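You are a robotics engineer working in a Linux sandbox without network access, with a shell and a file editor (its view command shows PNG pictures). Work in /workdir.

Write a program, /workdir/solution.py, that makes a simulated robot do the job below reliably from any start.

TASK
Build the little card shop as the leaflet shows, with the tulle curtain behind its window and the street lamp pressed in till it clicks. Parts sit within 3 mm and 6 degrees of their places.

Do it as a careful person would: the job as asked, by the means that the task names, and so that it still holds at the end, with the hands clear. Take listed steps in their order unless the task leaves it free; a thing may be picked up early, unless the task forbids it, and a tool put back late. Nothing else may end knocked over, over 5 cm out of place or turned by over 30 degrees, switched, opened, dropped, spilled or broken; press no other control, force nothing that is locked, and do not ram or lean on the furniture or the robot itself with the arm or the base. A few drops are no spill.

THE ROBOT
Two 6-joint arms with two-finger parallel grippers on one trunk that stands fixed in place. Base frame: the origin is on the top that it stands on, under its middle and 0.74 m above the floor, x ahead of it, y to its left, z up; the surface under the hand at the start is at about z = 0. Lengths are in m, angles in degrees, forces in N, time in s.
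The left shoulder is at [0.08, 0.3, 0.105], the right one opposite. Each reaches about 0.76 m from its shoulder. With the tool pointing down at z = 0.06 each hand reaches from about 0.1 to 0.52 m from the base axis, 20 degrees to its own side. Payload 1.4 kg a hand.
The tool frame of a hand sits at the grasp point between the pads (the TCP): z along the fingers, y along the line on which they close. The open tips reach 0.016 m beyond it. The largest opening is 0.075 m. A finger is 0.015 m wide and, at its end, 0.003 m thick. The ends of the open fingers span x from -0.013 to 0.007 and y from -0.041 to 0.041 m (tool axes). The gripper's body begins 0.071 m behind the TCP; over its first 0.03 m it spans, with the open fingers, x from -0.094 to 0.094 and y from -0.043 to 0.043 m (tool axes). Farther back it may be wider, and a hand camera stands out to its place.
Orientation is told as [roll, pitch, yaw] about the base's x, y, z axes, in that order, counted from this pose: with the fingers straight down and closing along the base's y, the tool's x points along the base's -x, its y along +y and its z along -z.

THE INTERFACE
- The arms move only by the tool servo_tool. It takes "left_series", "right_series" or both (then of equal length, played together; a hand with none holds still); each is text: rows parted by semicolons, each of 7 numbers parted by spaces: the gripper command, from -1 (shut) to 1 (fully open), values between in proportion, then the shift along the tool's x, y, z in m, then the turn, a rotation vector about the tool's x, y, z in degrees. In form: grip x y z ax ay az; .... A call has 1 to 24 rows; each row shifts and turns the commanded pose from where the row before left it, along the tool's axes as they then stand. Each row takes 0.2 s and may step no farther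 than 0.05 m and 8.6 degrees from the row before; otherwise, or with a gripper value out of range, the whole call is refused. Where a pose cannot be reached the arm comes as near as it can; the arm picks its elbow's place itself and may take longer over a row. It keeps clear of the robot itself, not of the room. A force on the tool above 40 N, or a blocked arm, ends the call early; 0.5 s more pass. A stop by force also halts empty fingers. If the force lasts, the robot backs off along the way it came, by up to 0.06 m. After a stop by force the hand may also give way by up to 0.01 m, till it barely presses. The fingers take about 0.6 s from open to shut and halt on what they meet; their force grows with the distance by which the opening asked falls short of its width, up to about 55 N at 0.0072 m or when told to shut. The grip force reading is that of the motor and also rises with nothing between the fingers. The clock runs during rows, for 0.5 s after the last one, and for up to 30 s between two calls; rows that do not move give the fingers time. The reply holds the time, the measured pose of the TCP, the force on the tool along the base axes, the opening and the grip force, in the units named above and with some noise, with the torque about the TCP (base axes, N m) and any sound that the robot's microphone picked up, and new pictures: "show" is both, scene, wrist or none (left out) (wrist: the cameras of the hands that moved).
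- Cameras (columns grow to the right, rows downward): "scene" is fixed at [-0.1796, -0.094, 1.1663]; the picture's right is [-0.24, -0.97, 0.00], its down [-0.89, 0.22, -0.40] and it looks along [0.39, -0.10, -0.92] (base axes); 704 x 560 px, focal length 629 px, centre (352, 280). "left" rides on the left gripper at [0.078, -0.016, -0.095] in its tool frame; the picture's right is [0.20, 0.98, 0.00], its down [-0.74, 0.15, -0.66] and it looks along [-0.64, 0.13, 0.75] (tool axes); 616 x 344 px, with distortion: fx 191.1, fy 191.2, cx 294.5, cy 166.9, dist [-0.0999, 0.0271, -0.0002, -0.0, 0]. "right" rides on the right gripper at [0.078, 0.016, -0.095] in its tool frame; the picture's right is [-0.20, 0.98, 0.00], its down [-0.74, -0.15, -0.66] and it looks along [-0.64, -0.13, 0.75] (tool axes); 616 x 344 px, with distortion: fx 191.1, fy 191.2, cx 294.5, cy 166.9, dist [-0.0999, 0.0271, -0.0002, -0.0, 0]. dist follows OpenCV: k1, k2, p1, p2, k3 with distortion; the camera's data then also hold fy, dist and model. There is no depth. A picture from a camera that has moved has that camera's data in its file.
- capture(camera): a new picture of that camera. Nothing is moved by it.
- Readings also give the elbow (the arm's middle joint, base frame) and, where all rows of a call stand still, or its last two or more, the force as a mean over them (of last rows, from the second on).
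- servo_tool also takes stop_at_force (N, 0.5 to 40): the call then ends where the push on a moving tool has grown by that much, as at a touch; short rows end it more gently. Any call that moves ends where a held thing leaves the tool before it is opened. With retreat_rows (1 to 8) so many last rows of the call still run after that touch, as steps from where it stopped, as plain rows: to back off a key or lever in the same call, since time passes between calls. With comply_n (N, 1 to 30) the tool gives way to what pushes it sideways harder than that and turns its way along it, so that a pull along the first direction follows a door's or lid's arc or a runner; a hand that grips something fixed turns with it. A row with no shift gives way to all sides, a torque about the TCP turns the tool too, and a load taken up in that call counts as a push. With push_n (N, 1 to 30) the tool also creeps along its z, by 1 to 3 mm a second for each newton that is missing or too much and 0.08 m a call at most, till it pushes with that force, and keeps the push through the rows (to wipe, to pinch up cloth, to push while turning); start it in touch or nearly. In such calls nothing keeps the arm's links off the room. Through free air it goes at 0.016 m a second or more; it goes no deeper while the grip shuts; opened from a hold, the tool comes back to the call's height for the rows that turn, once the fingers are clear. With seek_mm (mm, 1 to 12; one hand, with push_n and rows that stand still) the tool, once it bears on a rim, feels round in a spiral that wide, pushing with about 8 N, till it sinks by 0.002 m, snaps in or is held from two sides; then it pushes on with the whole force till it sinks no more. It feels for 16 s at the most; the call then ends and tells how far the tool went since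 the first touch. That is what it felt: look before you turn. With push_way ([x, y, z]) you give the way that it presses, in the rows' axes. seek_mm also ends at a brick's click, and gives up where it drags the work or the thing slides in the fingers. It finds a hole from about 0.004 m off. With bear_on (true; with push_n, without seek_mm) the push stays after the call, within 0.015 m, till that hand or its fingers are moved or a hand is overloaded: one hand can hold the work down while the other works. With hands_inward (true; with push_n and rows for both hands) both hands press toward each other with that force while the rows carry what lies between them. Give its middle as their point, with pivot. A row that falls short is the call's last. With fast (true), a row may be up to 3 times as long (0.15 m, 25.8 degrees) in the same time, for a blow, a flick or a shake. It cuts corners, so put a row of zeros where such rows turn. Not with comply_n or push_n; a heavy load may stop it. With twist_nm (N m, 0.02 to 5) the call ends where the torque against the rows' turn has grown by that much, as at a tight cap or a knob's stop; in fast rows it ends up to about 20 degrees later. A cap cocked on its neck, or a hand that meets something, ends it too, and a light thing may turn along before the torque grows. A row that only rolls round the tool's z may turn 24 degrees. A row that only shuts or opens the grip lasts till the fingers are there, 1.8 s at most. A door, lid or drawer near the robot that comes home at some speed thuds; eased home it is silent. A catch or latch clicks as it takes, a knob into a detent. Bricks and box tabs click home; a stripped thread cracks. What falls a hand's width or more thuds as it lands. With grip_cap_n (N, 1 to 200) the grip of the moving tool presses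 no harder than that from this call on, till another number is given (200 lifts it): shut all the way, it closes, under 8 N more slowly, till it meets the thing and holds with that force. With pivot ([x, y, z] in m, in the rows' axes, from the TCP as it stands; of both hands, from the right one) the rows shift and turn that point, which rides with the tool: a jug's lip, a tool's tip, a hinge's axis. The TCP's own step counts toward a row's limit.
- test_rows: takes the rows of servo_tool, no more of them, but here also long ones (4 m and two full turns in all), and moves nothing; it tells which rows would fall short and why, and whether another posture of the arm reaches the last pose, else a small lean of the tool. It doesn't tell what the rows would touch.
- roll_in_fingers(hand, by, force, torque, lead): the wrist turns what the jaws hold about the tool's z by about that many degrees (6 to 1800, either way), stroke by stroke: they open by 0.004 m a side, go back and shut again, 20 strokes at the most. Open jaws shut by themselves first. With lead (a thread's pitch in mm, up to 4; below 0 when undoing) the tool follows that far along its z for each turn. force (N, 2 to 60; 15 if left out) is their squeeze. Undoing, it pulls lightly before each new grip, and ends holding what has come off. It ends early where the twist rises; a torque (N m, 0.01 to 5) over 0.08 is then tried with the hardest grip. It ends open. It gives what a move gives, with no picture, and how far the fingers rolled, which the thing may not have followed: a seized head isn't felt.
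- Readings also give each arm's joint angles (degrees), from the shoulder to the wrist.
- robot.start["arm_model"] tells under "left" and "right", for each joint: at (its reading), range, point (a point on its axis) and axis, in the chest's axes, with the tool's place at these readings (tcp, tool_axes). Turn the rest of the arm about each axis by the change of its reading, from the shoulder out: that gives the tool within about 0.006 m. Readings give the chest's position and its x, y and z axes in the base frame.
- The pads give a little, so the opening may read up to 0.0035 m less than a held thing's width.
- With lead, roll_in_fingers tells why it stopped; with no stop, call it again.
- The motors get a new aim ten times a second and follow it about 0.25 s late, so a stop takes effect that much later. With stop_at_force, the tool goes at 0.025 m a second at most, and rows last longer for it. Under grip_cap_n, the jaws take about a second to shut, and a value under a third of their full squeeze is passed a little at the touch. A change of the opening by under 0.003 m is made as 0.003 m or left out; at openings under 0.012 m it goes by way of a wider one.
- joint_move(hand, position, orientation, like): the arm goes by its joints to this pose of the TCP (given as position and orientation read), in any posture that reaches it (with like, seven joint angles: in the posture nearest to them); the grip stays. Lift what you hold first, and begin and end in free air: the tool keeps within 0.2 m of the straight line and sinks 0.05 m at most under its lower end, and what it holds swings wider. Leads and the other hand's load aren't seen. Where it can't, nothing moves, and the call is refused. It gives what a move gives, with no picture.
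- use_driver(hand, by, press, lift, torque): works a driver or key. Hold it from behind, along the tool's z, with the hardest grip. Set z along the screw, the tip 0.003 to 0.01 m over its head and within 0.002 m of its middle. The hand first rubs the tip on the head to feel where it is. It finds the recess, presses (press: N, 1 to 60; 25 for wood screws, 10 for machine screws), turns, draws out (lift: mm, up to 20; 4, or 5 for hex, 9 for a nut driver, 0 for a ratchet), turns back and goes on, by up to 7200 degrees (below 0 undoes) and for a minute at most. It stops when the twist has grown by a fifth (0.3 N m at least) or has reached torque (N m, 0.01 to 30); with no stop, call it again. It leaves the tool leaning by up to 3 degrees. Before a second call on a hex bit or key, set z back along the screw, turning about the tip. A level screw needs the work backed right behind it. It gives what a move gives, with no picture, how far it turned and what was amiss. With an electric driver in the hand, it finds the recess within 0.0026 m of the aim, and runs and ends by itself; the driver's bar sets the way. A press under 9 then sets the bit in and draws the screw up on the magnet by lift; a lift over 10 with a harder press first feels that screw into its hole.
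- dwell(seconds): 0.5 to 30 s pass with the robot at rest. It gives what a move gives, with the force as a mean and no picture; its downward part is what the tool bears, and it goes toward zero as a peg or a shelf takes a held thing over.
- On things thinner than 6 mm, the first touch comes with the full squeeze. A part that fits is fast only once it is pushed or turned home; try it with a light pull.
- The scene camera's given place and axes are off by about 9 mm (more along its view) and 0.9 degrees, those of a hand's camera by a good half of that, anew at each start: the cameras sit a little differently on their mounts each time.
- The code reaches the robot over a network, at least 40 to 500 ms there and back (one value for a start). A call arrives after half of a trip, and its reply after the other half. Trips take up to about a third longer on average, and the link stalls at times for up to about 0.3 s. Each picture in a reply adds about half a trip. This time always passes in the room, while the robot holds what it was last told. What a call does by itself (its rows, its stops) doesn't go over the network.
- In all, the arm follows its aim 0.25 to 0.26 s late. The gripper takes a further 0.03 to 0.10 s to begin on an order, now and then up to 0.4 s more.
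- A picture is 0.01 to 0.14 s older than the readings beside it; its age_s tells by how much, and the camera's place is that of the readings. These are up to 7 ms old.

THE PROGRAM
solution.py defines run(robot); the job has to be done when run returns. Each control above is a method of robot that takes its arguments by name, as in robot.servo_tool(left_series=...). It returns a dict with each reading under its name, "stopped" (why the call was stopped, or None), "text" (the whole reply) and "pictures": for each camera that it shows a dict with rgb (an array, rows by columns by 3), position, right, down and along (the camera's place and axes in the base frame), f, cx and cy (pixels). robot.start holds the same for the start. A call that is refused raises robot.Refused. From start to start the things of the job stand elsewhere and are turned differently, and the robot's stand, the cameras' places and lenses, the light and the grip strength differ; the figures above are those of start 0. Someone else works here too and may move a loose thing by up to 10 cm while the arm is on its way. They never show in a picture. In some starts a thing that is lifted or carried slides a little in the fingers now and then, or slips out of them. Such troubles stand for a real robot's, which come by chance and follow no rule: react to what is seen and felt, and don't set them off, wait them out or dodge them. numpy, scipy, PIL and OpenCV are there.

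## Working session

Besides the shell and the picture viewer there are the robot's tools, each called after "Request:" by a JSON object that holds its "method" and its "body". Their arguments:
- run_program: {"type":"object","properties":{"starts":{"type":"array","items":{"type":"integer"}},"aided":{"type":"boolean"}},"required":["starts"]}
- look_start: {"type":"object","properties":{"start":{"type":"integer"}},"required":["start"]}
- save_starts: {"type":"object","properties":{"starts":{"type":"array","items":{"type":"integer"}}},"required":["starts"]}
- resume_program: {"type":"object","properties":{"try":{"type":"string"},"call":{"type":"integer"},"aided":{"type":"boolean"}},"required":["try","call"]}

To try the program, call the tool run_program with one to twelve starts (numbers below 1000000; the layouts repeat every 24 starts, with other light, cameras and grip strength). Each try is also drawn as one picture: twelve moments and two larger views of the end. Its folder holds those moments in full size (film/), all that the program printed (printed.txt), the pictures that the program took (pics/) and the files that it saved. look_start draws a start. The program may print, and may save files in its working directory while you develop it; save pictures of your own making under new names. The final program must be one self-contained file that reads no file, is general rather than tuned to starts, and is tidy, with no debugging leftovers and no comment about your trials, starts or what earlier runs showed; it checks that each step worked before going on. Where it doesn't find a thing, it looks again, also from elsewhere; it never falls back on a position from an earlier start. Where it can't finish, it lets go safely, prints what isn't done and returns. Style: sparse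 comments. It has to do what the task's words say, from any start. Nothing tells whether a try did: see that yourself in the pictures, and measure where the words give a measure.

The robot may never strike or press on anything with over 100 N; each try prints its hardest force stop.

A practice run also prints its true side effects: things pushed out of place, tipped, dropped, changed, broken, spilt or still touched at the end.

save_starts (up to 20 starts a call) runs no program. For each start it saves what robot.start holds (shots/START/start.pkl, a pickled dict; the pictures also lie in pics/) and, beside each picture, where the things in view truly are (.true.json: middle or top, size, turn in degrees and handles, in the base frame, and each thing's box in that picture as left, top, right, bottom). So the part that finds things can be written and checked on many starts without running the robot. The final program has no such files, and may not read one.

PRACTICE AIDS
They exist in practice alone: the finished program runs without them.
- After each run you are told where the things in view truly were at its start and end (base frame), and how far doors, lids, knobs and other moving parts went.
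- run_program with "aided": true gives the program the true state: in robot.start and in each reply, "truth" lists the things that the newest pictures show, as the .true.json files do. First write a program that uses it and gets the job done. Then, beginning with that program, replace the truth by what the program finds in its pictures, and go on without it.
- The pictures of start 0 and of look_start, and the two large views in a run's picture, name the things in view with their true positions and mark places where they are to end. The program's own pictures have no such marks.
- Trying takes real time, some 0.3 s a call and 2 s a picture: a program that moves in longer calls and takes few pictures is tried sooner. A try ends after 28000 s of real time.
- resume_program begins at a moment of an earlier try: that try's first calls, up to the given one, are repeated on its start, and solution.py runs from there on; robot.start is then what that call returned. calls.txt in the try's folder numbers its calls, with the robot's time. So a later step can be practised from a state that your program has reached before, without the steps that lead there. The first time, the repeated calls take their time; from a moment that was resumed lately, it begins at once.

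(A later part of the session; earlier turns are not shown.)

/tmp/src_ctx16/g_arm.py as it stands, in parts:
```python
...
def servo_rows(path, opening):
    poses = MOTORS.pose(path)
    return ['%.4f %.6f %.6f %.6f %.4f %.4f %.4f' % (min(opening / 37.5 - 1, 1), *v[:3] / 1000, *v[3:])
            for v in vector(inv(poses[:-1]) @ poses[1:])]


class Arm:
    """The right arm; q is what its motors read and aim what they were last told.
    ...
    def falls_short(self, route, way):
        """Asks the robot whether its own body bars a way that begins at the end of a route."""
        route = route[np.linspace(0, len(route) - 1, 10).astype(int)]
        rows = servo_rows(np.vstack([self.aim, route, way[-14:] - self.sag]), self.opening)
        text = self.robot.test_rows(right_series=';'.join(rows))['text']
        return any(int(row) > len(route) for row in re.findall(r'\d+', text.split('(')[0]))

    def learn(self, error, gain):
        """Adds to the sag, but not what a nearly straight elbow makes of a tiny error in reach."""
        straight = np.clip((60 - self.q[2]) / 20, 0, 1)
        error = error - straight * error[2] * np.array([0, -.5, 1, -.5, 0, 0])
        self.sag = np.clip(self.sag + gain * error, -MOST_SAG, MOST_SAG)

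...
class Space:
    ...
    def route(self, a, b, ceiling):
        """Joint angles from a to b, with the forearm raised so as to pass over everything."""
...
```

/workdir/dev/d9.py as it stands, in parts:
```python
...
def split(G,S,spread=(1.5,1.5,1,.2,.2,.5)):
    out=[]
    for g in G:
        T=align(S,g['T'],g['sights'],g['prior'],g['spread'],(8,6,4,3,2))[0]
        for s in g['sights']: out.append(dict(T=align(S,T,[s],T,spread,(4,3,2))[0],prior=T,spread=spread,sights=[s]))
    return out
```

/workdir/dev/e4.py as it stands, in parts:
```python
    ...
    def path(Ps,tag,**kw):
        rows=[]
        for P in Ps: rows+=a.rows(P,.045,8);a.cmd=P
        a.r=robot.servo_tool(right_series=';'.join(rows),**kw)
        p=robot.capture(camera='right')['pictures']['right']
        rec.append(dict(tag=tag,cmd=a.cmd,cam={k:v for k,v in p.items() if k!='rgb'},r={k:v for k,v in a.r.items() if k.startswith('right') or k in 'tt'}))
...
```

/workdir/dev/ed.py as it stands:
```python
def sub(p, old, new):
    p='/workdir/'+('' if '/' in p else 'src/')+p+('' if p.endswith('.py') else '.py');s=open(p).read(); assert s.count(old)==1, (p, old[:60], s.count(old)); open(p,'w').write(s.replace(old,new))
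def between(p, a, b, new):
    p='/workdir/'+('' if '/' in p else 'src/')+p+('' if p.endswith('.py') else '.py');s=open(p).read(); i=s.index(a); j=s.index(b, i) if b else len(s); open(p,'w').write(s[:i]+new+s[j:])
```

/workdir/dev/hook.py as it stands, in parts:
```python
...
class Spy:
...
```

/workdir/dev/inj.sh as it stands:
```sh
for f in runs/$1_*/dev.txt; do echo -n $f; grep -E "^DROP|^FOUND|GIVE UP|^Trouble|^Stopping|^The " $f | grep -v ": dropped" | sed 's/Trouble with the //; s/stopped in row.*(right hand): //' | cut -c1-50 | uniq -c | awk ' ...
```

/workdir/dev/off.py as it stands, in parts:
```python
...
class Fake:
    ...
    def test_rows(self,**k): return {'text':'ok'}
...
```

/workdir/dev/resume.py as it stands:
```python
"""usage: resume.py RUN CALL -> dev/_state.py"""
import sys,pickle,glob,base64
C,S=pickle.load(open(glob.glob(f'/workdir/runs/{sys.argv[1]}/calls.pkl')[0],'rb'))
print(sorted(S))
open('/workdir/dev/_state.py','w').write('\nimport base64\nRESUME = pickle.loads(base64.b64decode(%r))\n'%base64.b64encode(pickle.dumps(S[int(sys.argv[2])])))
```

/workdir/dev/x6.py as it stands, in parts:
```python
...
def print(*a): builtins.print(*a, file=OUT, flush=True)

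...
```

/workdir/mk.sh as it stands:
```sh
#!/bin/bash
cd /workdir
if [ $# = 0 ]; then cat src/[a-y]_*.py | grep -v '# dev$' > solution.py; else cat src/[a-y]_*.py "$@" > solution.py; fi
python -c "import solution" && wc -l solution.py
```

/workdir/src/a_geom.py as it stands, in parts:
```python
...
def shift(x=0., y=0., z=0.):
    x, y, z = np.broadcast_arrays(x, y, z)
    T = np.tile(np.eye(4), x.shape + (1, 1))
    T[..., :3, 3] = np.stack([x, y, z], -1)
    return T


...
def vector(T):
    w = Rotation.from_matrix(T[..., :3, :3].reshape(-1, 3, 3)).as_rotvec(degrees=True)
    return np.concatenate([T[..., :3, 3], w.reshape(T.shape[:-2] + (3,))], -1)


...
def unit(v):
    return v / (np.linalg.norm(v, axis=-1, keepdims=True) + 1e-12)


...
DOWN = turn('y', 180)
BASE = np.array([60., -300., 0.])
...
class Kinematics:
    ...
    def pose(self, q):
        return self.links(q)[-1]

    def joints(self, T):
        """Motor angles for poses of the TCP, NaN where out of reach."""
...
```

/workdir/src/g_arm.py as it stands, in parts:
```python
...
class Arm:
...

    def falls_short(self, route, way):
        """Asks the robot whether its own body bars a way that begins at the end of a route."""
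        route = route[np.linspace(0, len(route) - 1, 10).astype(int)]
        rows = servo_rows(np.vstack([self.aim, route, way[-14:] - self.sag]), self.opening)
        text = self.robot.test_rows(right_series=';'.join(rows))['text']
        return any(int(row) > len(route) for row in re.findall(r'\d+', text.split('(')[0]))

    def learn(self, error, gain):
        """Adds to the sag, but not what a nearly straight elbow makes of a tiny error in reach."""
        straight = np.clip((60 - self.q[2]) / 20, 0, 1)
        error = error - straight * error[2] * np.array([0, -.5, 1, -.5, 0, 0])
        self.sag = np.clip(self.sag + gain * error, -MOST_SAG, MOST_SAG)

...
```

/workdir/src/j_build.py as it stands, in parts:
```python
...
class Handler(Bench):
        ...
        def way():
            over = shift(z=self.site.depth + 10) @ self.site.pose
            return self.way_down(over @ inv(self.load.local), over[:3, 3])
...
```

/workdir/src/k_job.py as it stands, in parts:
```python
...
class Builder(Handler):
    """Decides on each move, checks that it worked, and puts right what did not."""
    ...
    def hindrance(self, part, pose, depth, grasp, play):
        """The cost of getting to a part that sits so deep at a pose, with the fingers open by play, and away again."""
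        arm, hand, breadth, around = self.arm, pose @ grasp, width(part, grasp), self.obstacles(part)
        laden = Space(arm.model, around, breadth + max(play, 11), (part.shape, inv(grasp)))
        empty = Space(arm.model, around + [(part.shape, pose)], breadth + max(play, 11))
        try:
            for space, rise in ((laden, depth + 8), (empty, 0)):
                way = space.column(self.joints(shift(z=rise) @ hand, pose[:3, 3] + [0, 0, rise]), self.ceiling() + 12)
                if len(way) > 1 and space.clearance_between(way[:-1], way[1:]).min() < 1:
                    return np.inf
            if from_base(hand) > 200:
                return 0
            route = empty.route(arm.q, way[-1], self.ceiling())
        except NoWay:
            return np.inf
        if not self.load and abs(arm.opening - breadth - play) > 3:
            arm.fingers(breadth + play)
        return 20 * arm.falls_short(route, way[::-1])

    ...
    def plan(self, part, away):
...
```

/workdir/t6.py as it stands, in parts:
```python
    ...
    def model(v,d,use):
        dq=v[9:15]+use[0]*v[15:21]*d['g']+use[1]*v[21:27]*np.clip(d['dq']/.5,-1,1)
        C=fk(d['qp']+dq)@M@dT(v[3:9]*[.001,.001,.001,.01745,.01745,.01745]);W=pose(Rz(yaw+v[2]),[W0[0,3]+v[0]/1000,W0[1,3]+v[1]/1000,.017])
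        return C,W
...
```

```bash
cd /workdir && grep -nE "^ *(52[5-9]|53[0-6])\b" runs/060_start83/calls.txt | cut -c1-200; sed -n 1,200p dev/hook.py | grep -n "test_rows" -B3 -A10 | head -70; sed -n '/^class Kinematics/,/^MOTORS/p' src/a_geom.py; grep -n "LIMITS\|LOW\|HIGH" src/a_geom.py
```

```text
525:525 945.7 s servo_tool
526:526 947.1 s servo_tool
527:527 948.4 s servo_tool
528:528 949.4 s servo_tool
529:529 950.3 s servo_tool
530:530 951.5 s servo_tool
531:531 953.8 s servo_tool
532:532 954.7 s joint_move
533:533 955.0 s capture
534:534 957.2 s servo_tool
535:535 957.4 s test_rows
536:536 958.4 s servo_tool
48-    def __init__(self, robot): self._r = robot
49-    def __getattr__(self, k):
50-        f = getattr(self._r, k)
51:        if k not in ('servo_tool', 'capture', 'joint_move', 'dwell', 'test_rows'): return f
52-        def g(**kw):
53-            COUNT[0] += 1
54-            r = f(**kw)
55:            if k not in ('capture', 'test_rows'):
56-                CALLS.append(dict(n=COUNT[0], kind=k, tag=TAG[0], t=r['t'], force=r['right_ft_force'], torque=r['right_wrist_torque'], gap=r['right_finger_gap'], extra=extra(r), stopped=r['stopped'],
57-                                  joints=r['right_joint angles'], opts={a: v for a, v in kw.items() if a != 'right_series'}))
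58-                if r['stopped'] or CALLS[-1]['extra']: print('   !! call', COUNT[0], r['stopped'], CALLS[-1]['extra'])
59-            return r
60-        return g
61-
62-
63-_send = Arm.send
64-def _send2(self, path, **o):
65-    r = _send(self, path, **o); CALLS[-1].update(aim=self.aim.copy(), q=self.q.copy(), sag=self.sag.copy())
class Kinematics:
    """The arm as its motors read it or, given a calibration, as it truly stands.

    A calibration holds six joint offsets, the camera's shift and turn on its mount,
    and the height and lean of the arm's stand.
    """

    def __init__(self, calibration=None):
        self.values = x = np.zeros(15) if calibration is None else calibration
        self.give = 0 if calibration is None else np.array([0, .35, 0, -.48, -.35, 0])
        self.mount = MOUNT @ frame(x[6:12])
        self.stand = shift(*BASE) @ shift(230) @ frame([0, 0, *x[12:], 0]) @ shift(-230)

    def error(self, q):
        lean = q - 90 * np.eye(6)[4]
        lean[..., 3] = q[..., 1:4].sum(-1) - 180
        return self.values[:6] + self.give * np.sin(np.radians(lean))

    def links(self, q):
        """Frames of the shoulder, elbow, forearm end and TCP."""
        q = np.asarray(q, float)
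        q = np.moveaxis(q + self.error(q), -1, 0)
        shoulder = self.stand @ turn('z', q[0]) @ shift(20, 0, 105) @ turn('y', q[1])
        elbow = shoulder @ shift(0, 0, 264) @ turn('y', q[2] - 90)
        forearm = elbow @ shift(245, 0, 60) @ turn('y', q[3] - 90)
        wrist = forearm @ shift(0, 0, -74) @ turn('x', 90 - q[4]) @ turn('z', -q[5]) @ DOWN
        return shoulder, elbow, forearm, wrist @ WRIST_TO_TCP

    def pose(self, q):
        return self.links(q)[-1]

    def joints(self, T):
        """Motor angles for poses of the TCP, NaN where out of reach."""
        W = inv(self.stand) @ T @ inv(WRIST_TO_TCP)
        x, y, z = np.moveaxis(W[..., :3, 3], -1, 0)
        swing = np.degrees(np.arctan2(y, x))
        M = turn('z', -swing) @ W @ DOWN
        pitch = np.arctan2(M[..., 0, 2], M[..., 2, 2])
        out, up = np.hypot(x, y) - 20 + 74 * np.sin(pitch), z - 105 + 74 * np.cos(pitch)
        a, b = 264, math.hypot(245, 60)
        cos = (out ** 2 + up ** 2 - a * a - b * b) / (2 * a * b)
        bend = np.arccos(np.where(np.abs(cos) < 1.01, cos.clip(-1, 1), np.nan))
        q2 = np.degrees(np.arctan2(out, up) - np.arctan2(b * np.sin(bend), a + b * np.cos(bend)))
        q3 = np.degrees(bend + math.atan2(60, 245))
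        q = np.stack([swing, q2, q3, np.degrees(pitch) + 180 - q2 - q3,
                      90 + np.degrees(np.arcsin(np.clip(M[..., 1, 2], -1, 1))),
                      -np.degrees(np.arctan2(M[..., 1, 0], M[..., 1, 1]))], -1)
        return q - self.error(q - self.values[:6])

    def room(self, q):
        """Degrees left to the nearest joint limit."""
        low = LOWEST + np.maximum(-self.values[:6] - 2, 0)
        high = HIGHEST - np.maximum(self.values[:6] - 2, 0)
        return np.nan_to_num(np.minimum(q - low, high - q).min(-1), nan=-99)

    def jacobian(self, q, point):
        """Motion, in its own axes, of a frame fixed to the tool, per degree of each joint."""
        return vector(inv(self.pose(q) @ point) @ self.pose(q + .01 * np.eye(6)) @ point).T / .01


MOTORS = Kinematics()
107:LOWEST = np.array([-148, -88, 27, -88, 2, -118.])
108:HIGHEST = np.array([173, 118, 175, 88, 178, 118.])
169:        low = LOWEST + np.maximum(-self.values[:6] - 2, 0)
170:        high = HIGHEST - np.maximum(self.values[:6] - 2, 0)
```

```bash
cd /workdir && python dev/resume.py 060_start83 533 && cat > dev/x10.py <<'E'

def run(robot):
    global OUT; OUT = open('dev.txt', 'w')
    b = Builder(Spy(robot)); part = [p for p in b.parts if p.name == 'right pot'][0]
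    f = Arm.falls_short
    def g(self, route, way):
        for dz, dr in ((0, 0), (5, 0), (10, 0), (0, 5), (0, 10), (5, 5), (20, 20)):
            T = self.model.pose(way[-1]); d = unit((BASE - T[:3, 3]) * [1, 1, 0]) * dr - [0, 0, dz]
            w = np.vstack([way, self.model.joints(shift(*d) @ T)])
            r = route[np.linspace(0, len(route) - 1, 10).astype(int)]
            rows = servo_rows(np.vstack([self.aim, r, w[-14:] - self.sag]), self.opening)
            print(dz, dr, len(rows), w[-1].round(1), self.robot.test_rows(right_series=';'.join(rows))['text'][:400])
        return f(self, route, way)
    Arm.falls_short = g
    print(b.plan(part, False)[0], b.cost)
E
./mk.sh dev/hook.py dev/_state.py dev/x6.py dev/x10.py
```

```text
[99, 120, 143, 154, 213, 214, 227, 246, 247, 262, 282, 289, 302, 327, 328, 339, 366, 367, 382, 403, 404, 418, 439, 447, 452, 457, 470, 492, 493, 508, 532, 533, 547, 800, 812, 829, 1076, 1087, 1103, 1306, 1318, 1333, 1555, 1565, 1579, 1623, 1624, 1637, 1675, 1681, 1687, 1704, 1726, 1727, 1738, 1756, 1757, 1769, 1797]
2315 solution.py
```

Request:
{"method": "resume_program", "body": {"try": "060_start83", "call": 533, "aided": true}}

```text
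start 83: the program ran to its end; ended at 959 s after 9 calls; force stops 0; side effects: none; picture: runs/061_start83/film.png
truly, at the start (base frame, m): shop plinth middle [0.132, -0.477, 0.051], turned -176.0 degrees; striped rear wall middle [0.425, -0.223, 0.048], turned -100.0 degrees; short side wall middle [0.253, -0.233, 0.048], turned -100.0 degrees; short side wall middle [0.322, -0.164, 0.048], turned -100.0 degrees; shop front wall middle [0.37, -0.213, 0.048], turned -100.0 degrees; tulle curtain middle [0.198, -0.223, 0.045], turned -100.0 degrees; arched gate middle [0.212, -0.134, 0.04], turned -100.0 degrees; little dress form middle [0.324, -0.545, 0.035], turned 112.0 degrees; little shop counter middle [0.377, -0.6, 0.017], turned 103.0 degrees; little rose pot middle [0.399, -0.4, 0.016], turned -37.0 degrees; little rose pot middle [0.069, -0.646, 0.016], turned 105.0 degrees; lattice roof middle [0.388, -0.728, 0.023], turned -176.0 degrees; roof sign middle [0.267, -0.149, 0.024], turned -100.0 degrees; brick chimney middle [0.313, -0.429, 0.017], turned -14.0 degrees; little street lamp middle [0.206, -0.692, 0.038], turned 98.0 degrees; blue house page middle [0.37, 0.245, 0.005], turned -92.0 degrees
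truly, at the end (base frame, m): shop plinth middle [0.125, -0.5, 0.051], turned -178.0 degrees; striped rear wall middle [0.128, -0.562, 0.058], turned -178.0 degrees; short side wall middle [0.054, -0.523, 0.058], turned 93.0 degrees; short side wall middle [0.198, -0.517, 0.058], turned 93.0 degrees; shop front wall middle [0.124, -0.478, 0.058], turned -178.0 degrees; tulle curtain middle [0.098, -0.493, 0.047], turned 2.0 degrees; arched gate middle [0.161, -0.459, 0.042], turned 4.0 degrees; little dress form middle [0.099, -0.515, 0.043], turned 83.0 degrees; little shop counter middle [0.161, -0.532, 0.025], turned -177.0 degrees; little rose pot middle [0.399, -0.4, 0.016], turned -37.0 degrees; little rose pot middle [0.116, -0.442, 0.024], turned -14.0 degrees; lattice roof middle [0.388, -0.728, 0.023], turned -176.0 degrees; roof sign middle [0.267, -0.149, 0.024], turned -100.0 degrees; brick chimney middle [0.313, -0.429, 0.017], turned -14.0 degrees; little street lamp middle [0.206, -0.692, 0.038], turned 98.0 degrees; blue house page middle [0.37, 0.245, 0.005], turned -92.0 degrees
```

```bash
cd /workdir && cat runs/061*/dev.txt | cut -c1-500
```

```text
0 0 20 [-131.9  -26.   152.4   57.9   64.4   75.6] every row is in reach
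5 0 20 [-131.9  -25.3  153.3   56.3   64.4   75.6] every row is in reach
10 0 20 [-132.   -24.6  154.2   54.7   64.4   75.6] right hand would fall short: row 20 (row 20: the arm would meet the robot's body; short by 0.004 m and 0.0 degrees; no clear posture reaches the last pose from here; it does with the tool turned by [12.0, -6.0, 7.0] degrees about the base axes)
0 5 20 [-133.6  -26.7  152.8   59.    64.6   73.9] right hand would fall short: row 20 (row 20: the arm would meet the robot's body; short by 0.005 m and 0.0 degrees; no clear posture reaches the last pose from here; it does with the tool turned by [12.0, -6.0, 7.0] degrees about the base axes)
0 10 20 [-135.3  -27.5  153.2   60.1   64.8   72. ] right hand would fall short: row 20 (row 20: the arm would meet the robot's body; short by 0.01 m and 0.0 degrees; no clear posture reaches the last pose from here; it does with the tool turned by [12.0, -6.0, 6.0] degrees about the base axes)
5 5 20 [-133.6  -26.1  153.7   57.4   64.6   73.8] right hand would fall short: row 20 (row 20: the arm would meet the robot's body; short by 0.007 m and 0.0 degrees; no clear posture reaches the last pose from here; it does with the tool turned by [12.0, -6.0, 7.0] degrees about the base axes)
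20 20 20 [-139.1  -25.7  157.5   55.7   65.3   67.9] right hand would fall short: row 20 (row 20: the arm would meet the robot's body; short by 0.028 m and 0.0 degrees; no clear posture reaches the last pose from here; it does with the tool turned by [24.0, -13.0, 13.0] degrees about the base axes)
[[-0.   -1.   -0.    0.  ]
 [-0.91  0.   -0.42  0.  ]
 [ 0.42  0.   -0.91 27.  ]
 [ 0.    0.    0.    1.  ]] 4.929066044155322
```

```bash
cd /workdir && python - <<'E'
import sys;sys.path.insert(0,'dev')
from ed import *
between('g_arm','    def falls_short(','    def learn(','''    def falls_short(self, route, way, margin):
        """Asks the robot whether its own body comes within a margin of barring a way at the end of a route."""
        route, hands = route[np.linspace(0, len(route) - 1, 10).astype(int)], self.model.pose(way[-14:])
        hands[:, :2, 3] += margin * unit(BASE[:2] - hands[:, :2, 3])
        rows = servo_rows(np.vstack([self.aim, route, self.model.joints(hands) - self.sag]), self.opening)
        text = self.robot.test_rows(right_series=';'.join(rows))['text']
        return any(int(row) > len(route) for row in re.findall(r'\\d+', text.split('(')[0]))

''')
sub('k_job',"return 20 * arm.falls_short(route, way[::-1])","return sum(cost * arm.falls_short(route, way[::-1], margin) for cost, margin in ((12, 0), (5, 4), (3, 8)))")
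E
cat > dev/x10.py <<'E'
_h = Builder.hindrance
def _h2(self, part, pose, depth, grasp, play):
    r = _h(self, part, pose, depth, grasp, play)
    if r: print('   hindrance', r, vector(pose @ grasp @ DOWN).round(0))
    return r
Builder.hindrance = _h2
E
./mk.sh dev/hook.py dev/_state.py dev/x6.py dev/x10.py; grep -n -A40 "^== curtain" runs/060_start80/dev.txt | grep -v "  load" | cut -c1-150 | head -42;  grep -n -A36 "^== curtain" runs/060_start76/dev.txt | grep -v "  load" | cut -c1-150 | head -40
```

```text
2307 solution.py
43:== curtain cost 0.8 tilt -5 [18.  0. 77.] to [26. -8. 16.] pic 55 call 176
44-   locate rack 55 0.62 [ 318.03 -173.19    1.31  -89.73]
45-   locate rack 56 0.62 [ 318.01 -173.23    1.75  -89.74]
46-   take [-0.   -0.18 -1.08  0.59 -0.5   0.08] [-0.19  0.   -1.09  0.   -0.47  0.  ]
47-   gap 2.1 force 54 call 188
48-   plinth [ 328.72 -430.22   -0.04   -5.71] [ 95.   489.9   93.21  82.     6.65]
49-   plinth [ 330.36 -430.47    0.07   -5.6 ] [ 98.   447.91  98.05  76.     5.6 ]
50-   plinth [ 330.37 -430.2     0.27   -5.59] [ 90.   464.74  94.56  73.     6.46]
51-   lower -2 [-0.49  0.85  8.26  0.03  0.38  0.03] F [1.6, -0.5, 8.7]
52-   lower 22 [-1.74  0.87 25.08  0.04  0.38  0.13] F [-1.9, 0.6, -1.2]
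53-   lower -2 [-0.24  0.55  8.3   0.24  0.47  0.02] F [1.1, -1.4, 9.5]
54-   lower 22 [-2.46 -0.14 26.46  0.04  0.57  0.03] F [-3.2, 1.4, -1.7]
55-   lower -2 [-1.21 -4.08  8.21  0.25  0.35  0.02] F [1.1, -0.1, 8.4]
56-   lower 12 [-3.   -4.73 14.83 -0.05  0.36  0.04] F [-0.4, -0.2, -1.1]
57-   plinth [ 330.55 -429.42    0.09   -5.44] [ 88.   448.77  90.32  73.     7.4 ]
58-   lower -2 [ 0.44  1.15  8.42  0.03  0.58 -0.22] F [0.5, -0.3, 7.6]
59-   lower 12 [ 0.71  0.46 14.22 -0.27 -0.01  0.01] F [0.3, 0.1, -0.1]
60-   lower -2 [-1.3   1.9   8.5   0.23  0.27 -0.23] F [1.9, -1.4, 7.9]
61-   lower 13 [-1.87  0.99 16.29 -0.17  0.19  0.3 ] F [-1.5, -0.2, -1.3]
62-   lower -2 [0.43 0.86 8.35 0.13 0.38 0.07] F [-0.4, 0.6, 9.1]
63-   lower 12 [ 0.05  1.12 14.08  0.13  0.18  0.07] F [-1.1, 0.7, -0.3]
64-   plinth [ 331.01 -428.9     0.45   -5.37] [ 87.   459.04  89.89  72.     6.35]
65-   lower -2 [-0.49 -1.51  8.06  0.06  0.46  0.01] F [2.7, -1.6, 7.8]
66-   lower 12 [-1.66 -1.32 15.77  0.16  0.45 -0.1 ] F [-1.7, 0.0, -1.8]
67-   lower -2 [-0.75  2.05  8.3  -0.15  0.67  0.02] F [1.2, -0.9, 8.4]
68-   lower 12 [-1.19  1.57 16.24  0.05  0.46  0.01] F [-2.6, 1.1, -0.6]
69-   lower -2 [-4.4   0.4   7.65 -0.05  0.45  0.02] F [1.2, -1.6, 7.3]
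70-   lower 12 [-3.99 -0.27 13.39 -0.05  0.25  0.02] F [-1.9, -0.6, -1.1]
71-   plinth [ 330.63 -430.07    0.14   -5.5 ] [ 95.   450.66  97.07  75.     6.44]
72-   lower -2 [ 2.91  1.04  8.71  0.32  0.74 -0.18] F [2.1, -0.9, 7.9]
73-   lower 13 [ 2.91 -0.24 14.22 -0.08  0.16  0.15] F [0.7, 0.0, 0.1]
74-   lower -2 [ 0.21 -1.71  0.68 -0.09 -0.26  0.06] F [1.0, -1.1, 3.8]
75-   press 6 [ 0.62 -1.89  0.22  0.01 -0.16 -0.05] F [0.9, -0.9, 7.3]
76-   wedge [ 0.7  -0.38  0.94  0.28 -0.13 -2.47] F [2.2, -0.7, 2.2]
77-   plinth [ 329.51 -428.25   -0.28   -5.62] [123.   569.54 273.06 112.     4.76]
78- examine curtain 0.46 [ -0.3  -3.3  -0.4 -13.4   0.2  -0. ] TRUE [  0.64  -6.29  -0.   180.  ] tilt 11 pic 72 7
79-The curtain does not stand right; it is taken again.
80:== curtain cost 3.5 tilt -5 [18.  0. 77.] to [26. -8. 16.] pic 72 call 321
81-   plinth [ 329.86 -429.89   -0.05   -5.96] [ 94.   468.27  86.74  78.     6.31]
82-   plinth [ 330.01 -430.31    0.52   -5.88] [ 94.   440.35  77.61  79.     5.64]
83-   plinth [ 330.39 -430.28    0.29   -5.9 ] [ 92.   404.5   79.69  75.     7.05]
84-   straddle [-0.41  0.49 -1.84  0.23 -1.08 -0.33] -0.5
47:== curtain cost 1.0 tilt -5 [18.  0. 77.] to [26. -8. 16.] pic 57 call 177
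48-   locate rack 57 0.61 [ 289.04 -127.89    0.86  -94.79]
49-   locate rack 58 0.60 [ 289.   -128.08    1.1   -94.75]
50-   take [ 1.4  -0.17  0.04  0.58 -0.11  0.04] [ 0.61  0.    0.03  0.   -0.11  0.  ]
51-   gap 2.1 force 54 call 190
52-   plinth [ 331.6  -336.38    0.03  174.54] [ 92.   610.33 269.51  90.     5.87]
53-   plinth [ 331.1  -336.14   -0.67  174.57] [ 89.   535.04 203.55  72.     5.93]
54-   plinth [ 331.08 -335.9     0.01  174.57] [ 87.   508.74 196.11  73.     6.21]
55-   lower -2 [-0.21  0.25  8.61  0.11  0.44  0.12] F [0.8, -0.2, 10.8]
56-   lower 23 [-1.78  0.2  24.31  0.11  0.44  0.22] F [-1.7, -0.2, -1.4]
57-   lower -2 [-0.69  0.49  8.44 -0.01  0.14  0.13] F [1.7, -1.4, 11.1]
58-   lower 22 [ 0.99  0.26 22.27  0.07 -0.16  0.12] F [1.6, -0.1, -1.6]
59-   lower -2 [-0.25 -3.86  8.54  0.14  0.52 -0.08] F [0.9, 0.7, 10.0]
60-   lower 13 [-1.2  -4.46 14.03  0.03  0.42  0.13] F [-1.6, 0.3, -0.8]
61-   plinth [ 331.11 -335.51   -0.21  174.55] [ 86.   510.23 202.44  70.     5.73]
62-   lower -2 [0.24 0.08 7.08 0.01 0.31 0.05] F [1.7, -1.6, 9.9]
63-   lower 12 [-0.07 -0.08 13.23 -0.    0.11  0.05] F [1.5, -0.2, 0.4]
64-   lower -2 [-1.26  0.28  6.56  0.    0.21  0.15] F [1.5, 0.5, 10.0]
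65-   lower 12 [-0.97  0.47 12.49 -0.02 -0.09  0.05] F [-0.1, 0.5, -0.2]
66-   lower -2 [ 1.91  0.09  6.83 -0.    0.11  0.05] F [2.6, 0.0, 9.4]
67-   lower 12 [ 2.72  0.75 11.78 -0.02 -0.08 -0.05] F [-0.2, 0.1, -0.9]
68-   plinth [ 331.22 -334.59   -0.08  174.79] [ 84.   526.11 200.64  72.     5.93]
69-   lower -2 [ 0.05 -1.09  6.28  0.16  0.02  0.3 ] F [0.3, -1.0, 7.5]
70-   lower 12 [-2.23 -1.44 13.66 -0.02  0.33  0.11] F [-0.6, 0.1, 0.2]
71-   lower -2 [ 0.62  1.56  6.73  0.03 -0.17  0.1 ] F [1.2, -0.5, 7.1]
72-   lower 12 [-1.63  2.25 12.4   0.05  0.13  0.  ] F [-0.8, 0.6, -0.7]
73-   lower -2 [-2.87  0.81  6.49  0.05  0.02  0.1 ] F [0.8, -0.1, 8.7]
74-   lower 12 [-3.74  1.14 13.71 -0.05  0.13  0.01] F [-0.4, -0.6, -0.4]
75-   plinth [ 331.16 -335.43   -0.16  174.67] [ 88.   512.89 192.37  70.     5.98]
76-   lower -2 [3.71 0.3  6.82 0.02 0.44 0.03] F [-1.2, 0.4, 6.9]
77-   lower 12 [ 3.94 -0.23 13.68  0.01  0.25  0.13] F [-0.6, 0.3, -1.6]
78-   lower -2 [ 0.86 -1.58 -1.37  0.17 -0.58  0.11] F [1.0, -0.4, 4.2]
79-   press 6 [ 1.38 -1.33 -1.8   0.16 -0.68  0.01] F [-0.8, -0.2, 6.9]
80-   wedge [ 0.97  0.08 -1.05  0.39 -0.54 -2.21] F [0.9, -0.9, 0.6]
81- examine curtain 0.64 [ 0.8 -0.5 -0.6 -0.3 -0.3 -0.9] TRUE [0.9  0.77 0.   0.  ] tilt 0 pic 71 3
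82-== rear wall cost 0.2 tilt -10 [ 0.  0. 66.] to [  0.  62. 101.] pic 71 call 317
83-   locate rack 71 0.48 [ 290.34 -128.14    0.35  -94.66]
```

Request:
{"method": "resume_program", "body": {"try": "060_start83", "call": 533, "aided": true}}

```text
start 83: the program ran to its end; ended at 1290 s after 223 calls; force stops 0; side effects: none; picture: runs/062_start83/film.png
truly, at the start (base frame, m): shop plinth middle [0.132, -0.477, 0.051], turned -176.0 degrees; striped rear wall middle [0.425, -0.223, 0.048], turned -100.0 degrees; short side wall middle [0.253, -0.233, 0.048], turned -100.0 degrees; short side wall middle [0.322, -0.164, 0.048], turned -100.0 degrees; shop front wall middle [0.37, -0.213, 0.048], turned -100.0 degrees; tulle curtain middle [0.198, -0.223, 0.045], turned -100.0 degrees; arched gate middle [0.212, -0.134, 0.04], turned -100.0 degrees; little dress form middle [0.324, -0.545, 0.035], turned 112.0 degrees; little shop counter middle [0.377, -0.6, 0.017], turned 103.0 degrees; little rose pot middle [0.399, -0.4, 0.016], turned -37.0 degrees; little rose pot middle [0.069, -0.646, 0.016], turned 105.0 degrees; lattice roof middle [0.388, -0.728, 0.023], turned -176.0 degrees; roof sign middle [0.267, -0.149, 0.024], turned -100.0 degrees; brick chimney middle [0.313, -0.429, 0.017], turned -14.0 degrees; little street lamp middle [0.206, -0.692, 0.038], turned 98.0 degrees; blue house page middle [0.37, 0.245, 0.005], turned -92.0 degrees
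truly, at the end (base frame, m): shop plinth middle [0.125, -0.5, 0.051], turned -178.0 degrees; striped rear wall middle [0.128, -0.562, 0.058], turned -178.0 degrees; short side wall middle [0.054, -0.523, 0.058], turned 93.0 degrees; short side wall middle [0.198, -0.517, 0.058], turned 93.0 degrees; shop front wall middle [0.124, -0.478, 0.058], turned -178.0 degrees; tulle curtain middle [0.098, -0.493, 0.047], turned 2.0 degrees; arched gate middle [0.161, -0.459, 0.042], turned 4.0 degrees; little dress form middle [0.099, -0.515, 0.043], turned 83.0 degrees; little shop counter middle [0.161, -0.532, 0.025], turned -177.0 degrees; little rose pot middle [0.076, -0.444, 0.024], turned -81.0 degrees; little rose pot middle [0.116, -0.442, 0.024], turned -10.0 degrees; lattice roof middle [0.127, -0.52, 0.118], turned -179.0 degrees; roof sign middle [0.143, -0.52, 0.149], turned -180.0 degrees; brick chimney middle [0.091, -0.521, 0.148], turned -88.0 degrees; little street lamp middle [0.203, -0.437, 0.046], turned -66.0 degrees; blue house page middle [0.37, 0.245, 0.005], turned -92.0 degrees
```

```bash
cd /workdir && grep -c hindrance runs/062*/dev.txt; head -30 runs/062*/dev.txt | cut -c1-170; python dev/sum.py 62
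```

```text
3
   hindrance 8 [  69. -448.   35.  -33.    8.  149.]
   hindrance 8 [  69. -448.   35.  -40.   10.  148.]
   hindrance 8 [  69. -448.   35.  -46.   11.  146.]
== right pot cost 6.0 tilt 10 [ 0.  0. 27.] to [ 46. -58.  16.] pic 0 call 546
   locate right pot 0 0.60 [ 390.93 -404.64    0.31    0.  ]
   locate right pot 1 0.59 [ 390.85 -405.2     0.32    0.  ]
   take [-0.38 -0.33 -0.05  0.39 -0.35  0.01] [-0.38 -0.33 -0.05  0.39 -0.35  0.01]
   gap 21.4 force 59 call 558
   plinth [ 115.94 -504.74   -0.46 -178.2 ] [ 40.   134.19  62.53  29.    15.16]
   plinth [ 116.57 -504.31   -0.38 -178.11] 0.66
   plinth [ 117.43 -504.     -0.17 -177.96] [ 38.   105.04  53.36  15.    14.35]
   lower -2 [-0.49 -0.49  2.49 -0.   -0.07 -0.26] F [1.3, 0.9, 6.6]
   press 6 [-1.31  0.47  2.1   0.2  -0.04 -0.58] F [-0.5, 0.8, 7.1]
 examine right pot 0.63 [-0.8 -0.9 -0.1  0.1 -0.   0. ] TRUE [ 1.02  0.32 -0.   97.  ] tilt 0 pic 8 1
== lamp cost 0.8 tilt -0 [ 0.  0. 23.] to [-80. -60.  16.] pic 8 call 585
   locate lamp 8 0.79 [ 195.37 -696.81    0.06    0.  ]
   locate lamp 9 0.82 [ 195.26 -696.65    0.11   -0.  ]
   take [-0.16 -0.34  1.33 -0.15  0.71  0.  ] [-0.16 -0.34  1.33 -0.15  0.71  0.  ]
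   gap 16.3 force 59 call 600
   plinth [ 117.64 -504.37   -0.02 -177.75] 0.68
   plinth [ 116.84 -504.3     0.11 -177.79] 0.65
   plinth [ 116.56 -504.5     0.12 -177.88] 0.67
   lower -2 [-0.88 -0.83  1.    0.01  0.23  0.27] F [-0.6, -0.2, 5.0]
   press 6 [-1.08 -1.78  0.51  0.02  0.23  0.37] F [1.3, -0.9, 7.8]
   press 8 [   0.07   -1.65   31.38 -178.38  -23.62    0.84] F [0.0, 0.2, 10.6]
   !! call 631 None ['heard: snap']
   press 13 [ -0.06  -2.02  30.08 178.39  23.78  -0.82] F [0.9, -0.5, 15.3]
 clicked TRUE [  0.85  -0.27  -0.   113.  ] tilt 0
 examine curtain 0.74 [-0.9  1.2  0.2  0.7 -0.1 -1.1] TRUE [  0.74   0.06  -0.   180.  ] tilt 0 pic 18 2
 examine gate 0.56 [-0.5  0.3 -0.2  0.2  0.   0.9] TRUE [   0.59   -0.72   -0.   -178.  ] tilt 0 pic 20 2
start83 The shop is built. | t 1288.8 MB 239 cpu 14
```

```bash
cd /workdir && ./mk.sh dev/hook.py dev/x6.py dev/x7.py
```

```text
2344 solution.py
```

Request:
{"method": "run_program", "body": {"starts": [13,14,15,16], "aided": true}}

```text
start 13: the program ran to its end; ended at 2342 s after 1522 calls; force stops 1, the hardest at 40 N; side effects: none; picture: runs/063_start13/film.png
truly, at the start (base frame, m): shop plinth middle [0.293, -0.381, 0.051], turned 180.0 degrees; striped rear wall middle [0.36, -0.118, 0.048], turned -86.0 degrees; short side wall middle [0.195, -0.168, 0.048], turned -86.0 degrees; short side wall middle [0.245, -0.085, 0.048], turned -86.0 degrees; shop front wall middle [0.304, -0.121, 0.048], turned -86.0 degrees; tulle curtain middle [0.139, -0.171, 0.045], turned -86.0 degrees; arched gate middle [0.132, -0.082, 0.04], turned -86.0 degrees; little dress form middle [0.202, -0.498, 0.035], turned 89.0 degrees; little shop counter middle [0.158, -0.549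, 0.017], turned -147.0 degrees; little rose pot middle [0.439, -0.253, 0.016], turned -157.0 degrees; little rose pot middle [0.104, -0.547, 0.016], turned -58.0 degrees; lattice roof middle [0.356, -0.628, 0.023], turned 92.0 degrees; roof sign middle [0.188, -0.083, 0.024], turned -86.0 degrees; brick chimney middle [0.099, -0.483, 0.017], turned 58.0 degrees; little street lamp middle [0.221, -0.658, 0.038], turned 72.0 degrees; blue house page middle [0.37, 0.295, 0.005], turned -92.0 degrees
truly, at the end (base frame, m): shop plinth middle [0.293, -0.382, 0.051], turned 180.0 degrees; short side wall middle [0.221, -0.401, 0.058], turned 90.0 degrees; short side wall middle [0.365, -0.402, 0.058], turned 90.0 degrees; shop front wall middle [0.293, -0.36, 0.058], turned 180.0 degrees; tulle curtain middle [0.267, -0.374, 0.047], turned 179.0 degrees; arched gate middle [0.332, -0.343, 0.042], turned -179.0 degrees; little dress form middle [0.267, -0.396, 0.043], turned 9.0 degrees; little shop counter middle [0.327, -0.416, 0.025], turned 180.0 degrees; little rose pot middle [0.287, -0.324, 0.024], turned 85.0 degrees; little rose pot middle [0.247, -0.324, 0.024], turned 12.0 degrees; lattice roof middle [0.294, -0.402, 0.118], turned 179.0 degrees; roof sign middle [0.309, -0.402, 0.149], turned 178.0 degrees; brick chimney middle [0.258, -0.401, 0.148], turned 179.0 degrees; little street lamp middle [0.374, -0.322, 0.046], turned -131.0 degrees; blue house page middle [0.37, 0.295, 0.005], turned -92.0 degrees; shop-front cover middle [0.218, 0.25, 0.006], turned -88.0 degrees

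start 14: the program ran to its end; ended at 3006 s after 1403 calls; force stops 0; side effects: none; picture: runs/063_start14/film.png
truly, at the start (base frame, m): shop plinth middle [0.3, -0.352, 0.051], turned 84.0 degrees; striped rear wall middle [0.428, -0.115, 0.048], turned -101.0 degrees; short side wall middle [0.256, -0.121, 0.048], turned -101.0 degrees; short side wall middle [0.327, -0.054, 0.048], turned -101.0 degrees; shop front wall middle [0.374, -0.104, 0.048], turned -101.0 degrees; tulle curtain middle [0.201, -0.11, 0.045], turned -101.0 degrees; arched gate middle [0.217, -0.021, 0.04], turned -101.0 degrees; little dress form middle [0.457, -0.283, 0.035], turned -130.0 degrees; little shop counter middle [0.149, -0.429, 0.017], turned 40.0 degrees; little rose pot middle [0.446, -0.353, 0.016], turned -65.0 degrees; little rose pot middle [0.22, -0.555, 0.016], turned -166.0 degrees; lattice roof middle [0.401, -0.57, 0.023], turned -101.0 degrees; roof sign middle [0.271, -0.037, 0.024], turned -101.0 degrees; little street lamp middle [0.18, -0.514, 0.038], turned 90.0 degrees; blue house page middle [0.37, 0.345, 0.005], turned -92.0 degrees; card shop leaflet middle [0.601, -0.279, 0.133], turned -89.0 degrees
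truly, at the end (base frame, m): shop plinth middle [0.3, -0.351, 0.051], turned 83.0 degrees; striped rear wall middle [0.239, -0.344, 0.058], turned 83.0 degrees; short side wall middle [0.288, -0.278, 0.058], turned 173.0 degrees; shop front wall middle [0.322, -0.354, 0.058], turned 83.0 degrees; tulle curtain middle [0.311, -0.327, 0.047], turned 84.0 degrees; arched gate middle [0.334, -0.394, 0.042], turned -98.0 degrees; little dress form middle [0.466, -0.378, 0.011], turned 83.0 degrees; little rose pot middle [0.362, -0.312, 0.024], turned 63.0 degrees; little rose pot middle [0.358, -0.352, 0.024], turned -164.0 degrees; lattice roof middle [0.28, -0.349, 0.118], turned 84.0 degrees; roof sign middle [0.278, -0.365, 0.149], turned 85.0 degrees; brick chimney middle [0.144, -0.058, 0.009], turned 125.0 degrees; little street lamp middle [0.35, -0.438, 0.046], turned -164.0 degrees; blue house page middle [0.37, 0.345, 0.005], turned -92.0 degrees; brass thumb nut middle [0.27, 0.18, 0.006], turned 90.0 degrees; shop-front cover middle [0.218, 0.3, 0.006], turned -88.0 degrees

start 15: the program ran to its end; ended at 2166 s after 1183 calls; force stops 0; side effects: none; picture: runs/063_start15/film.png
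truly, at the start (base frame, m): shop plinth middle [0.282, -0.385, 0.051], turned 8.0 degrees; striped rear wall middle [0.407, -0.185, 0.048], turned -89.0 degrees; short side wall middle [0.24, -0.226, 0.048], turned -89.0 degrees; short side wall middle [0.295, -0.146, 0.048], turned -89.0 degrees; shop front wall middle [0.351, -0.185, 0.048], turned -89.0 degrees; tulle curtain middle [0.184, -0.227, 0.045], turned -89.0 degrees; arched gate middle [0.181, -0.137, 0.04], turned -89.0 degrees; little dress form middle [0.043, -0.624, 0.035], turned 74.0 degrees; little shop counter middle [0.377, -0.722, 0.017], turned 162.0 degrees; little rose pot middle [0.07, -0.48, 0.016], turned -83.0 degrees; little rose pot middle [0.303, -0.56, 0.016], turned -71.0 degrees; lattice roof middle [0.405, -0.597, 0.023], turned -83.0 degrees; roof sign middle [0.238, -0.141, 0.024], turned -89.0 degrees; brick chimney middle [0.005, -0.734, 0.017], turned -146.0 degrees; little street lamp middle [0.27, -0.686, 0.038], turned 112.0 degrees; blue house page middle [0.37, 0.245, 0.005], turned -92.0 degrees
truly, at the end (base frame, m): shop plinth middle [0.282, -0.385, 0.051], turned 8.0 degrees; striped rear wall middle [0.273, -0.324, 0.058], turned -172.0 degrees; short side wall middle [0.208, -0.375, 0.058], turned 98.0 degrees; shop front wall middle [0.285, -0.407, 0.058], turned 8.0 degrees; tulle curtain middle [0.309, -0.389, 0.047], turned -171.0 degrees; arched gate middle [0.249, -0.429, 0.042], turned -173.0 degrees; little dress form middle [0.278, -0.527, 0.012], turned -59.0 degrees; little shop counter middle [0.458, -0.9, 0.017], turned 86.0 degrees; little rose pot middle [0.296, -0.441, 0.024], turned 4.0 degrees; little rose pot middle [0.335, -0.436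, 0.024], turned 101.0 degrees; lattice roof middle [0.28, -0.365, 0.118], turned 9.0 degrees; roof sign middle [0.264, -0.368, 0.149], turned -170.0 degrees; brick chimney middle [0.006, -0.944, 0.009], turned 22.0 degrees; little street lamp middle [0.211, -0.456, 0.046], turned -161.0 degrees; blue house page middle [0.37, 0.245, 0.005], turned -92.0 degrees; scrapbook leaflet middle [0.579, 0.38, 0.133], turned -90.0 degrees

start 16: the program ran to its end; ended at 2661 s after 1484 calls; force stops 0; side effects: none; picture: runs/063_start16/film.png
truly, at the start (base frame, m): shop plinth middle [0.332, -0.299, 0.051], turned -14.0 degrees; striped rear wall middle [0.422, -0.092, 0.048], turned -95.0 degrees; short side wall middle [0.251, -0.117, 0.048], turned -95.0 degrees; short side wall middle [0.314, -0.043, 0.048], turned -95.0 degrees; shop front wall middle [0.366, -0.087, 0.048], turned -95.0 degrees; tulle curtain middle [0.195, -0.113, 0.045], turned -95.0 degrees; arched gate middle [0.202, -0.023, 0.04], turned -95.0 degrees; little dress form middle [0.101, -0.535, 0.035], turned 69.0 degrees; little shop counter middle [0.161, -0.373, 0.017], turned -172.0 degrees; little rose pot middle [0.217, -0.511, 0.016], turned 149.0 degrees; little rose pot middle [0.039, -0.577, 0.016], turned 21.0 degrees; lattice roof middle [0.394, -0.521, 0.023], turned -85.0 degrees; roof sign middle [0.257, -0.033, 0.024], turned -95.0 degrees; brick chimney middle [0.037, -0.47, 0.017], turned 79.0 degrees; little street lamp middle [0.372, -0.637, 0.038], turned 81.0 degrees; blue house page middle [0.37, 0.345, 0.005], turned -92.0 degrees
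truly, at the end (base frame, m): shop plinth middle [0.291, -0.275, 0.051], turned -13.0 degrees; short side wall middle [0.225, -0.239, 0.058], turned -103.0 degrees; shop front wall middle [0.285, -0.296, 0.058], turned -13.0 degrees; tulle curtain middle [0.314, -0.288, 0.047], turned 167.0 degrees; arched gate middle [0.244, -0.304, 0.042], turned 169.0 degrees; little dress form middle [0.275, -0.466, 0.012], turned -158.0 degrees; little rose pot middle [0.322, -0.341, 0.024], turned 37.0 degrees; little rose pot middle [0.283, -0.333, 0.024], turned -8.0 degrees; lattice roof middle [0.296, -0.255, 0.118], turned -12.0 degrees; roof sign middle [0.28, -0.252, 0.149], turned 169.0 degrees; brick chimney middle [0.33, -0.263, 0.148], turned 169.0 degrees; little street lamp middle [0.199, -0.316, 0.046], turned 165.0 degrees; blue house page middle [0.37, 0.345, 0.005], turned -92.0 degrees; brass thumb nut middle [0.27, 0.18, 0.006], turned 90.0 degrees; shop-front cover middle [0.218, 0.3, 0.006], turned -88.0 degrees; wooden spacer bead middle [0.218, 0.19, 0.005], turned 90.0 degrees
```

```bash
cd /workdir; bash dev/inj.sh 063; grep -l CRASH runs/063*/dev.txt
```

```text
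runs/063_start13/dev.txt
   counter lift [ 167. -556. 108.] | off 5 z 10/10 tilt 90/90 pic 50 |
   dress form lift [ 212. -504. 48.] | off 2 z 12/13 tilt 95/95 pic 82 |x3 dress form: the hand did not get to it. | The curtain does not stand right; it is taken agai | The gate does not stand right; it is taken again. |
   left pot lift [ 448. -258. 59.] | off 1 z 11/11 tilt 85/86 pic 201 |
   right pot lift [ 114. -554. 93.] | off 1 z 15/16 tilt 180/180 pic 232 |
   lamp lift [ 229. -661. 58.] | lamp: the force on the tool passed its limit at 40 | off 2 z 9/9 tilt 90/91 pic 269 |
   roof lift [ 364. -634. 134.] | off 2 z 24/23 tilt 0/0 pic 306 |
   chimney lift [ 108. -489. 65.] | off 2 z 9/9 tilt 90/90 pic 330 | The shop is built. |

runs/063_start14/dev.txt
   counter line_up [ 249. -380. 71.] | off 2 z 29/29 tilt 159/20 pic 57 |x9 counter: no grasp will do. | GIVE UP the counter could not be set in |
   dress form lift [ 444. -284. 123.] | off 426 z 41/12 tilt 0/95 pic 100 | dress form: the dress form is nowhere to be seen. | off 437 z 12/12 tilt 95/95 pic 132 | dress form: the dress form is nowhere to be seen. | off 184 z 51/12 tilt 0/95 pic 168 | dress form: the dress form is nowhere to be seen. | off 1 z 11/12 tilt 95/95 pic 176 |x6 dress form: no grasp will do. | GIVE UP the dress form cou
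   left pot line_up [ 347. -383. 127.] | off 1 z 32/32 tilt 0/0 pic 256 | right pot: the fingers did not close on it. | right pot: the right pot is not where it was. | off 3 z 16/16 tilt 0/0 pic 275 |
   right pot lift [ 409. -406. 57.] | off 1 z 17/16 tilt 0/0 pic 286 |
   lamp line_up [ 256. -495. 123.] | off 3 z 8/9 tilt 90/91 pic 306 |
   roof lift [ 386. -566. 70.] | off 2 z 21/23 tilt 0/0 pic 340 |
   chimney line_up [ 280. -307. 183.] | off 3 z 8/9 tilt 90/90 pic 383 |x9 chimney: no free way for the arm. | GIVE UP the chimney could not be set in | The shop is built. |

runs/063_start15/dev.txt
   counter lift [ 370. -730. 119.] | off 6 z 13/17 tilt 86/0 pic 50 |x9 counter: no grasp will do. | GIVE UP the counter could not be set in |
   dress form line_up [ 214. -542. 128.] | off 1 z 12/12 tilt 95/95 pic 70 |x9 dress form: no grasp will do. | GIVE UP the dress form could not be set in | The curtain does not stand right; it is taken agai |
   left pot line_up [ 288. -447. 26.] | off 3 z 27/25 tilt 85/70 pic 156 |x4 right pot: the hand did not get to it. |x2 right pot: the hand did not get where it was sent. |
   right pot line_up [ 96. -618. 53.] | off 2 z 11/11 tilt 85/86 pic 190 |
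   lamp line_up [ 205. -461. 86.] |
   roof lift [ 399. -603. 106.] | off 1 z 23/23 tilt 0/0 pic 246 |
   chimney lift [ -3. -739. 167.] | off 656 z 25/9 tilt 90/90 pic 284 |x9 chimney: no grasp will do. | GIVE UP the chimney could not be set in | The shop is built. |

runs/063_start16/dev.txt
   counter lift [ 166. -375. 110.] | off 2 z 10/10 tilt 90/90 pic 50 |
   dress form lift [ 106. -535. 122.] | off 3 z 12/12 tilt 95/95 pic 81 | dress form: the held thing left the tool; the comm | off 3 z 11/11 tilt 95/95 pic 113 |x8 dress form: no grasp will do. | GIVE UP the dress form could not be set in | right wall: the force on the tool changed by as mu | The curtain does not stand right; it is taken agai |
   left pot lift [ 46. -577. 78.] | off 3 z 16/16 tilt 0/0 pic 223 |
   right pot lift [ 219. -511. 109.] | off 4 z 16/16 tilt 0/0 pic 242 |
   lamp lift [ 373. -636. 102.] | off 3 z 9/9 tilt 90/91 pic 261 |
   chimney lift [ 44. -469. 93.] | off 2 z 9/9 tilt 90/90 pic 306 | chimney: the held thing left the tool; the command | off 4 z 9/9 tilt 90/90 pic 319 | The shop is built. |
```

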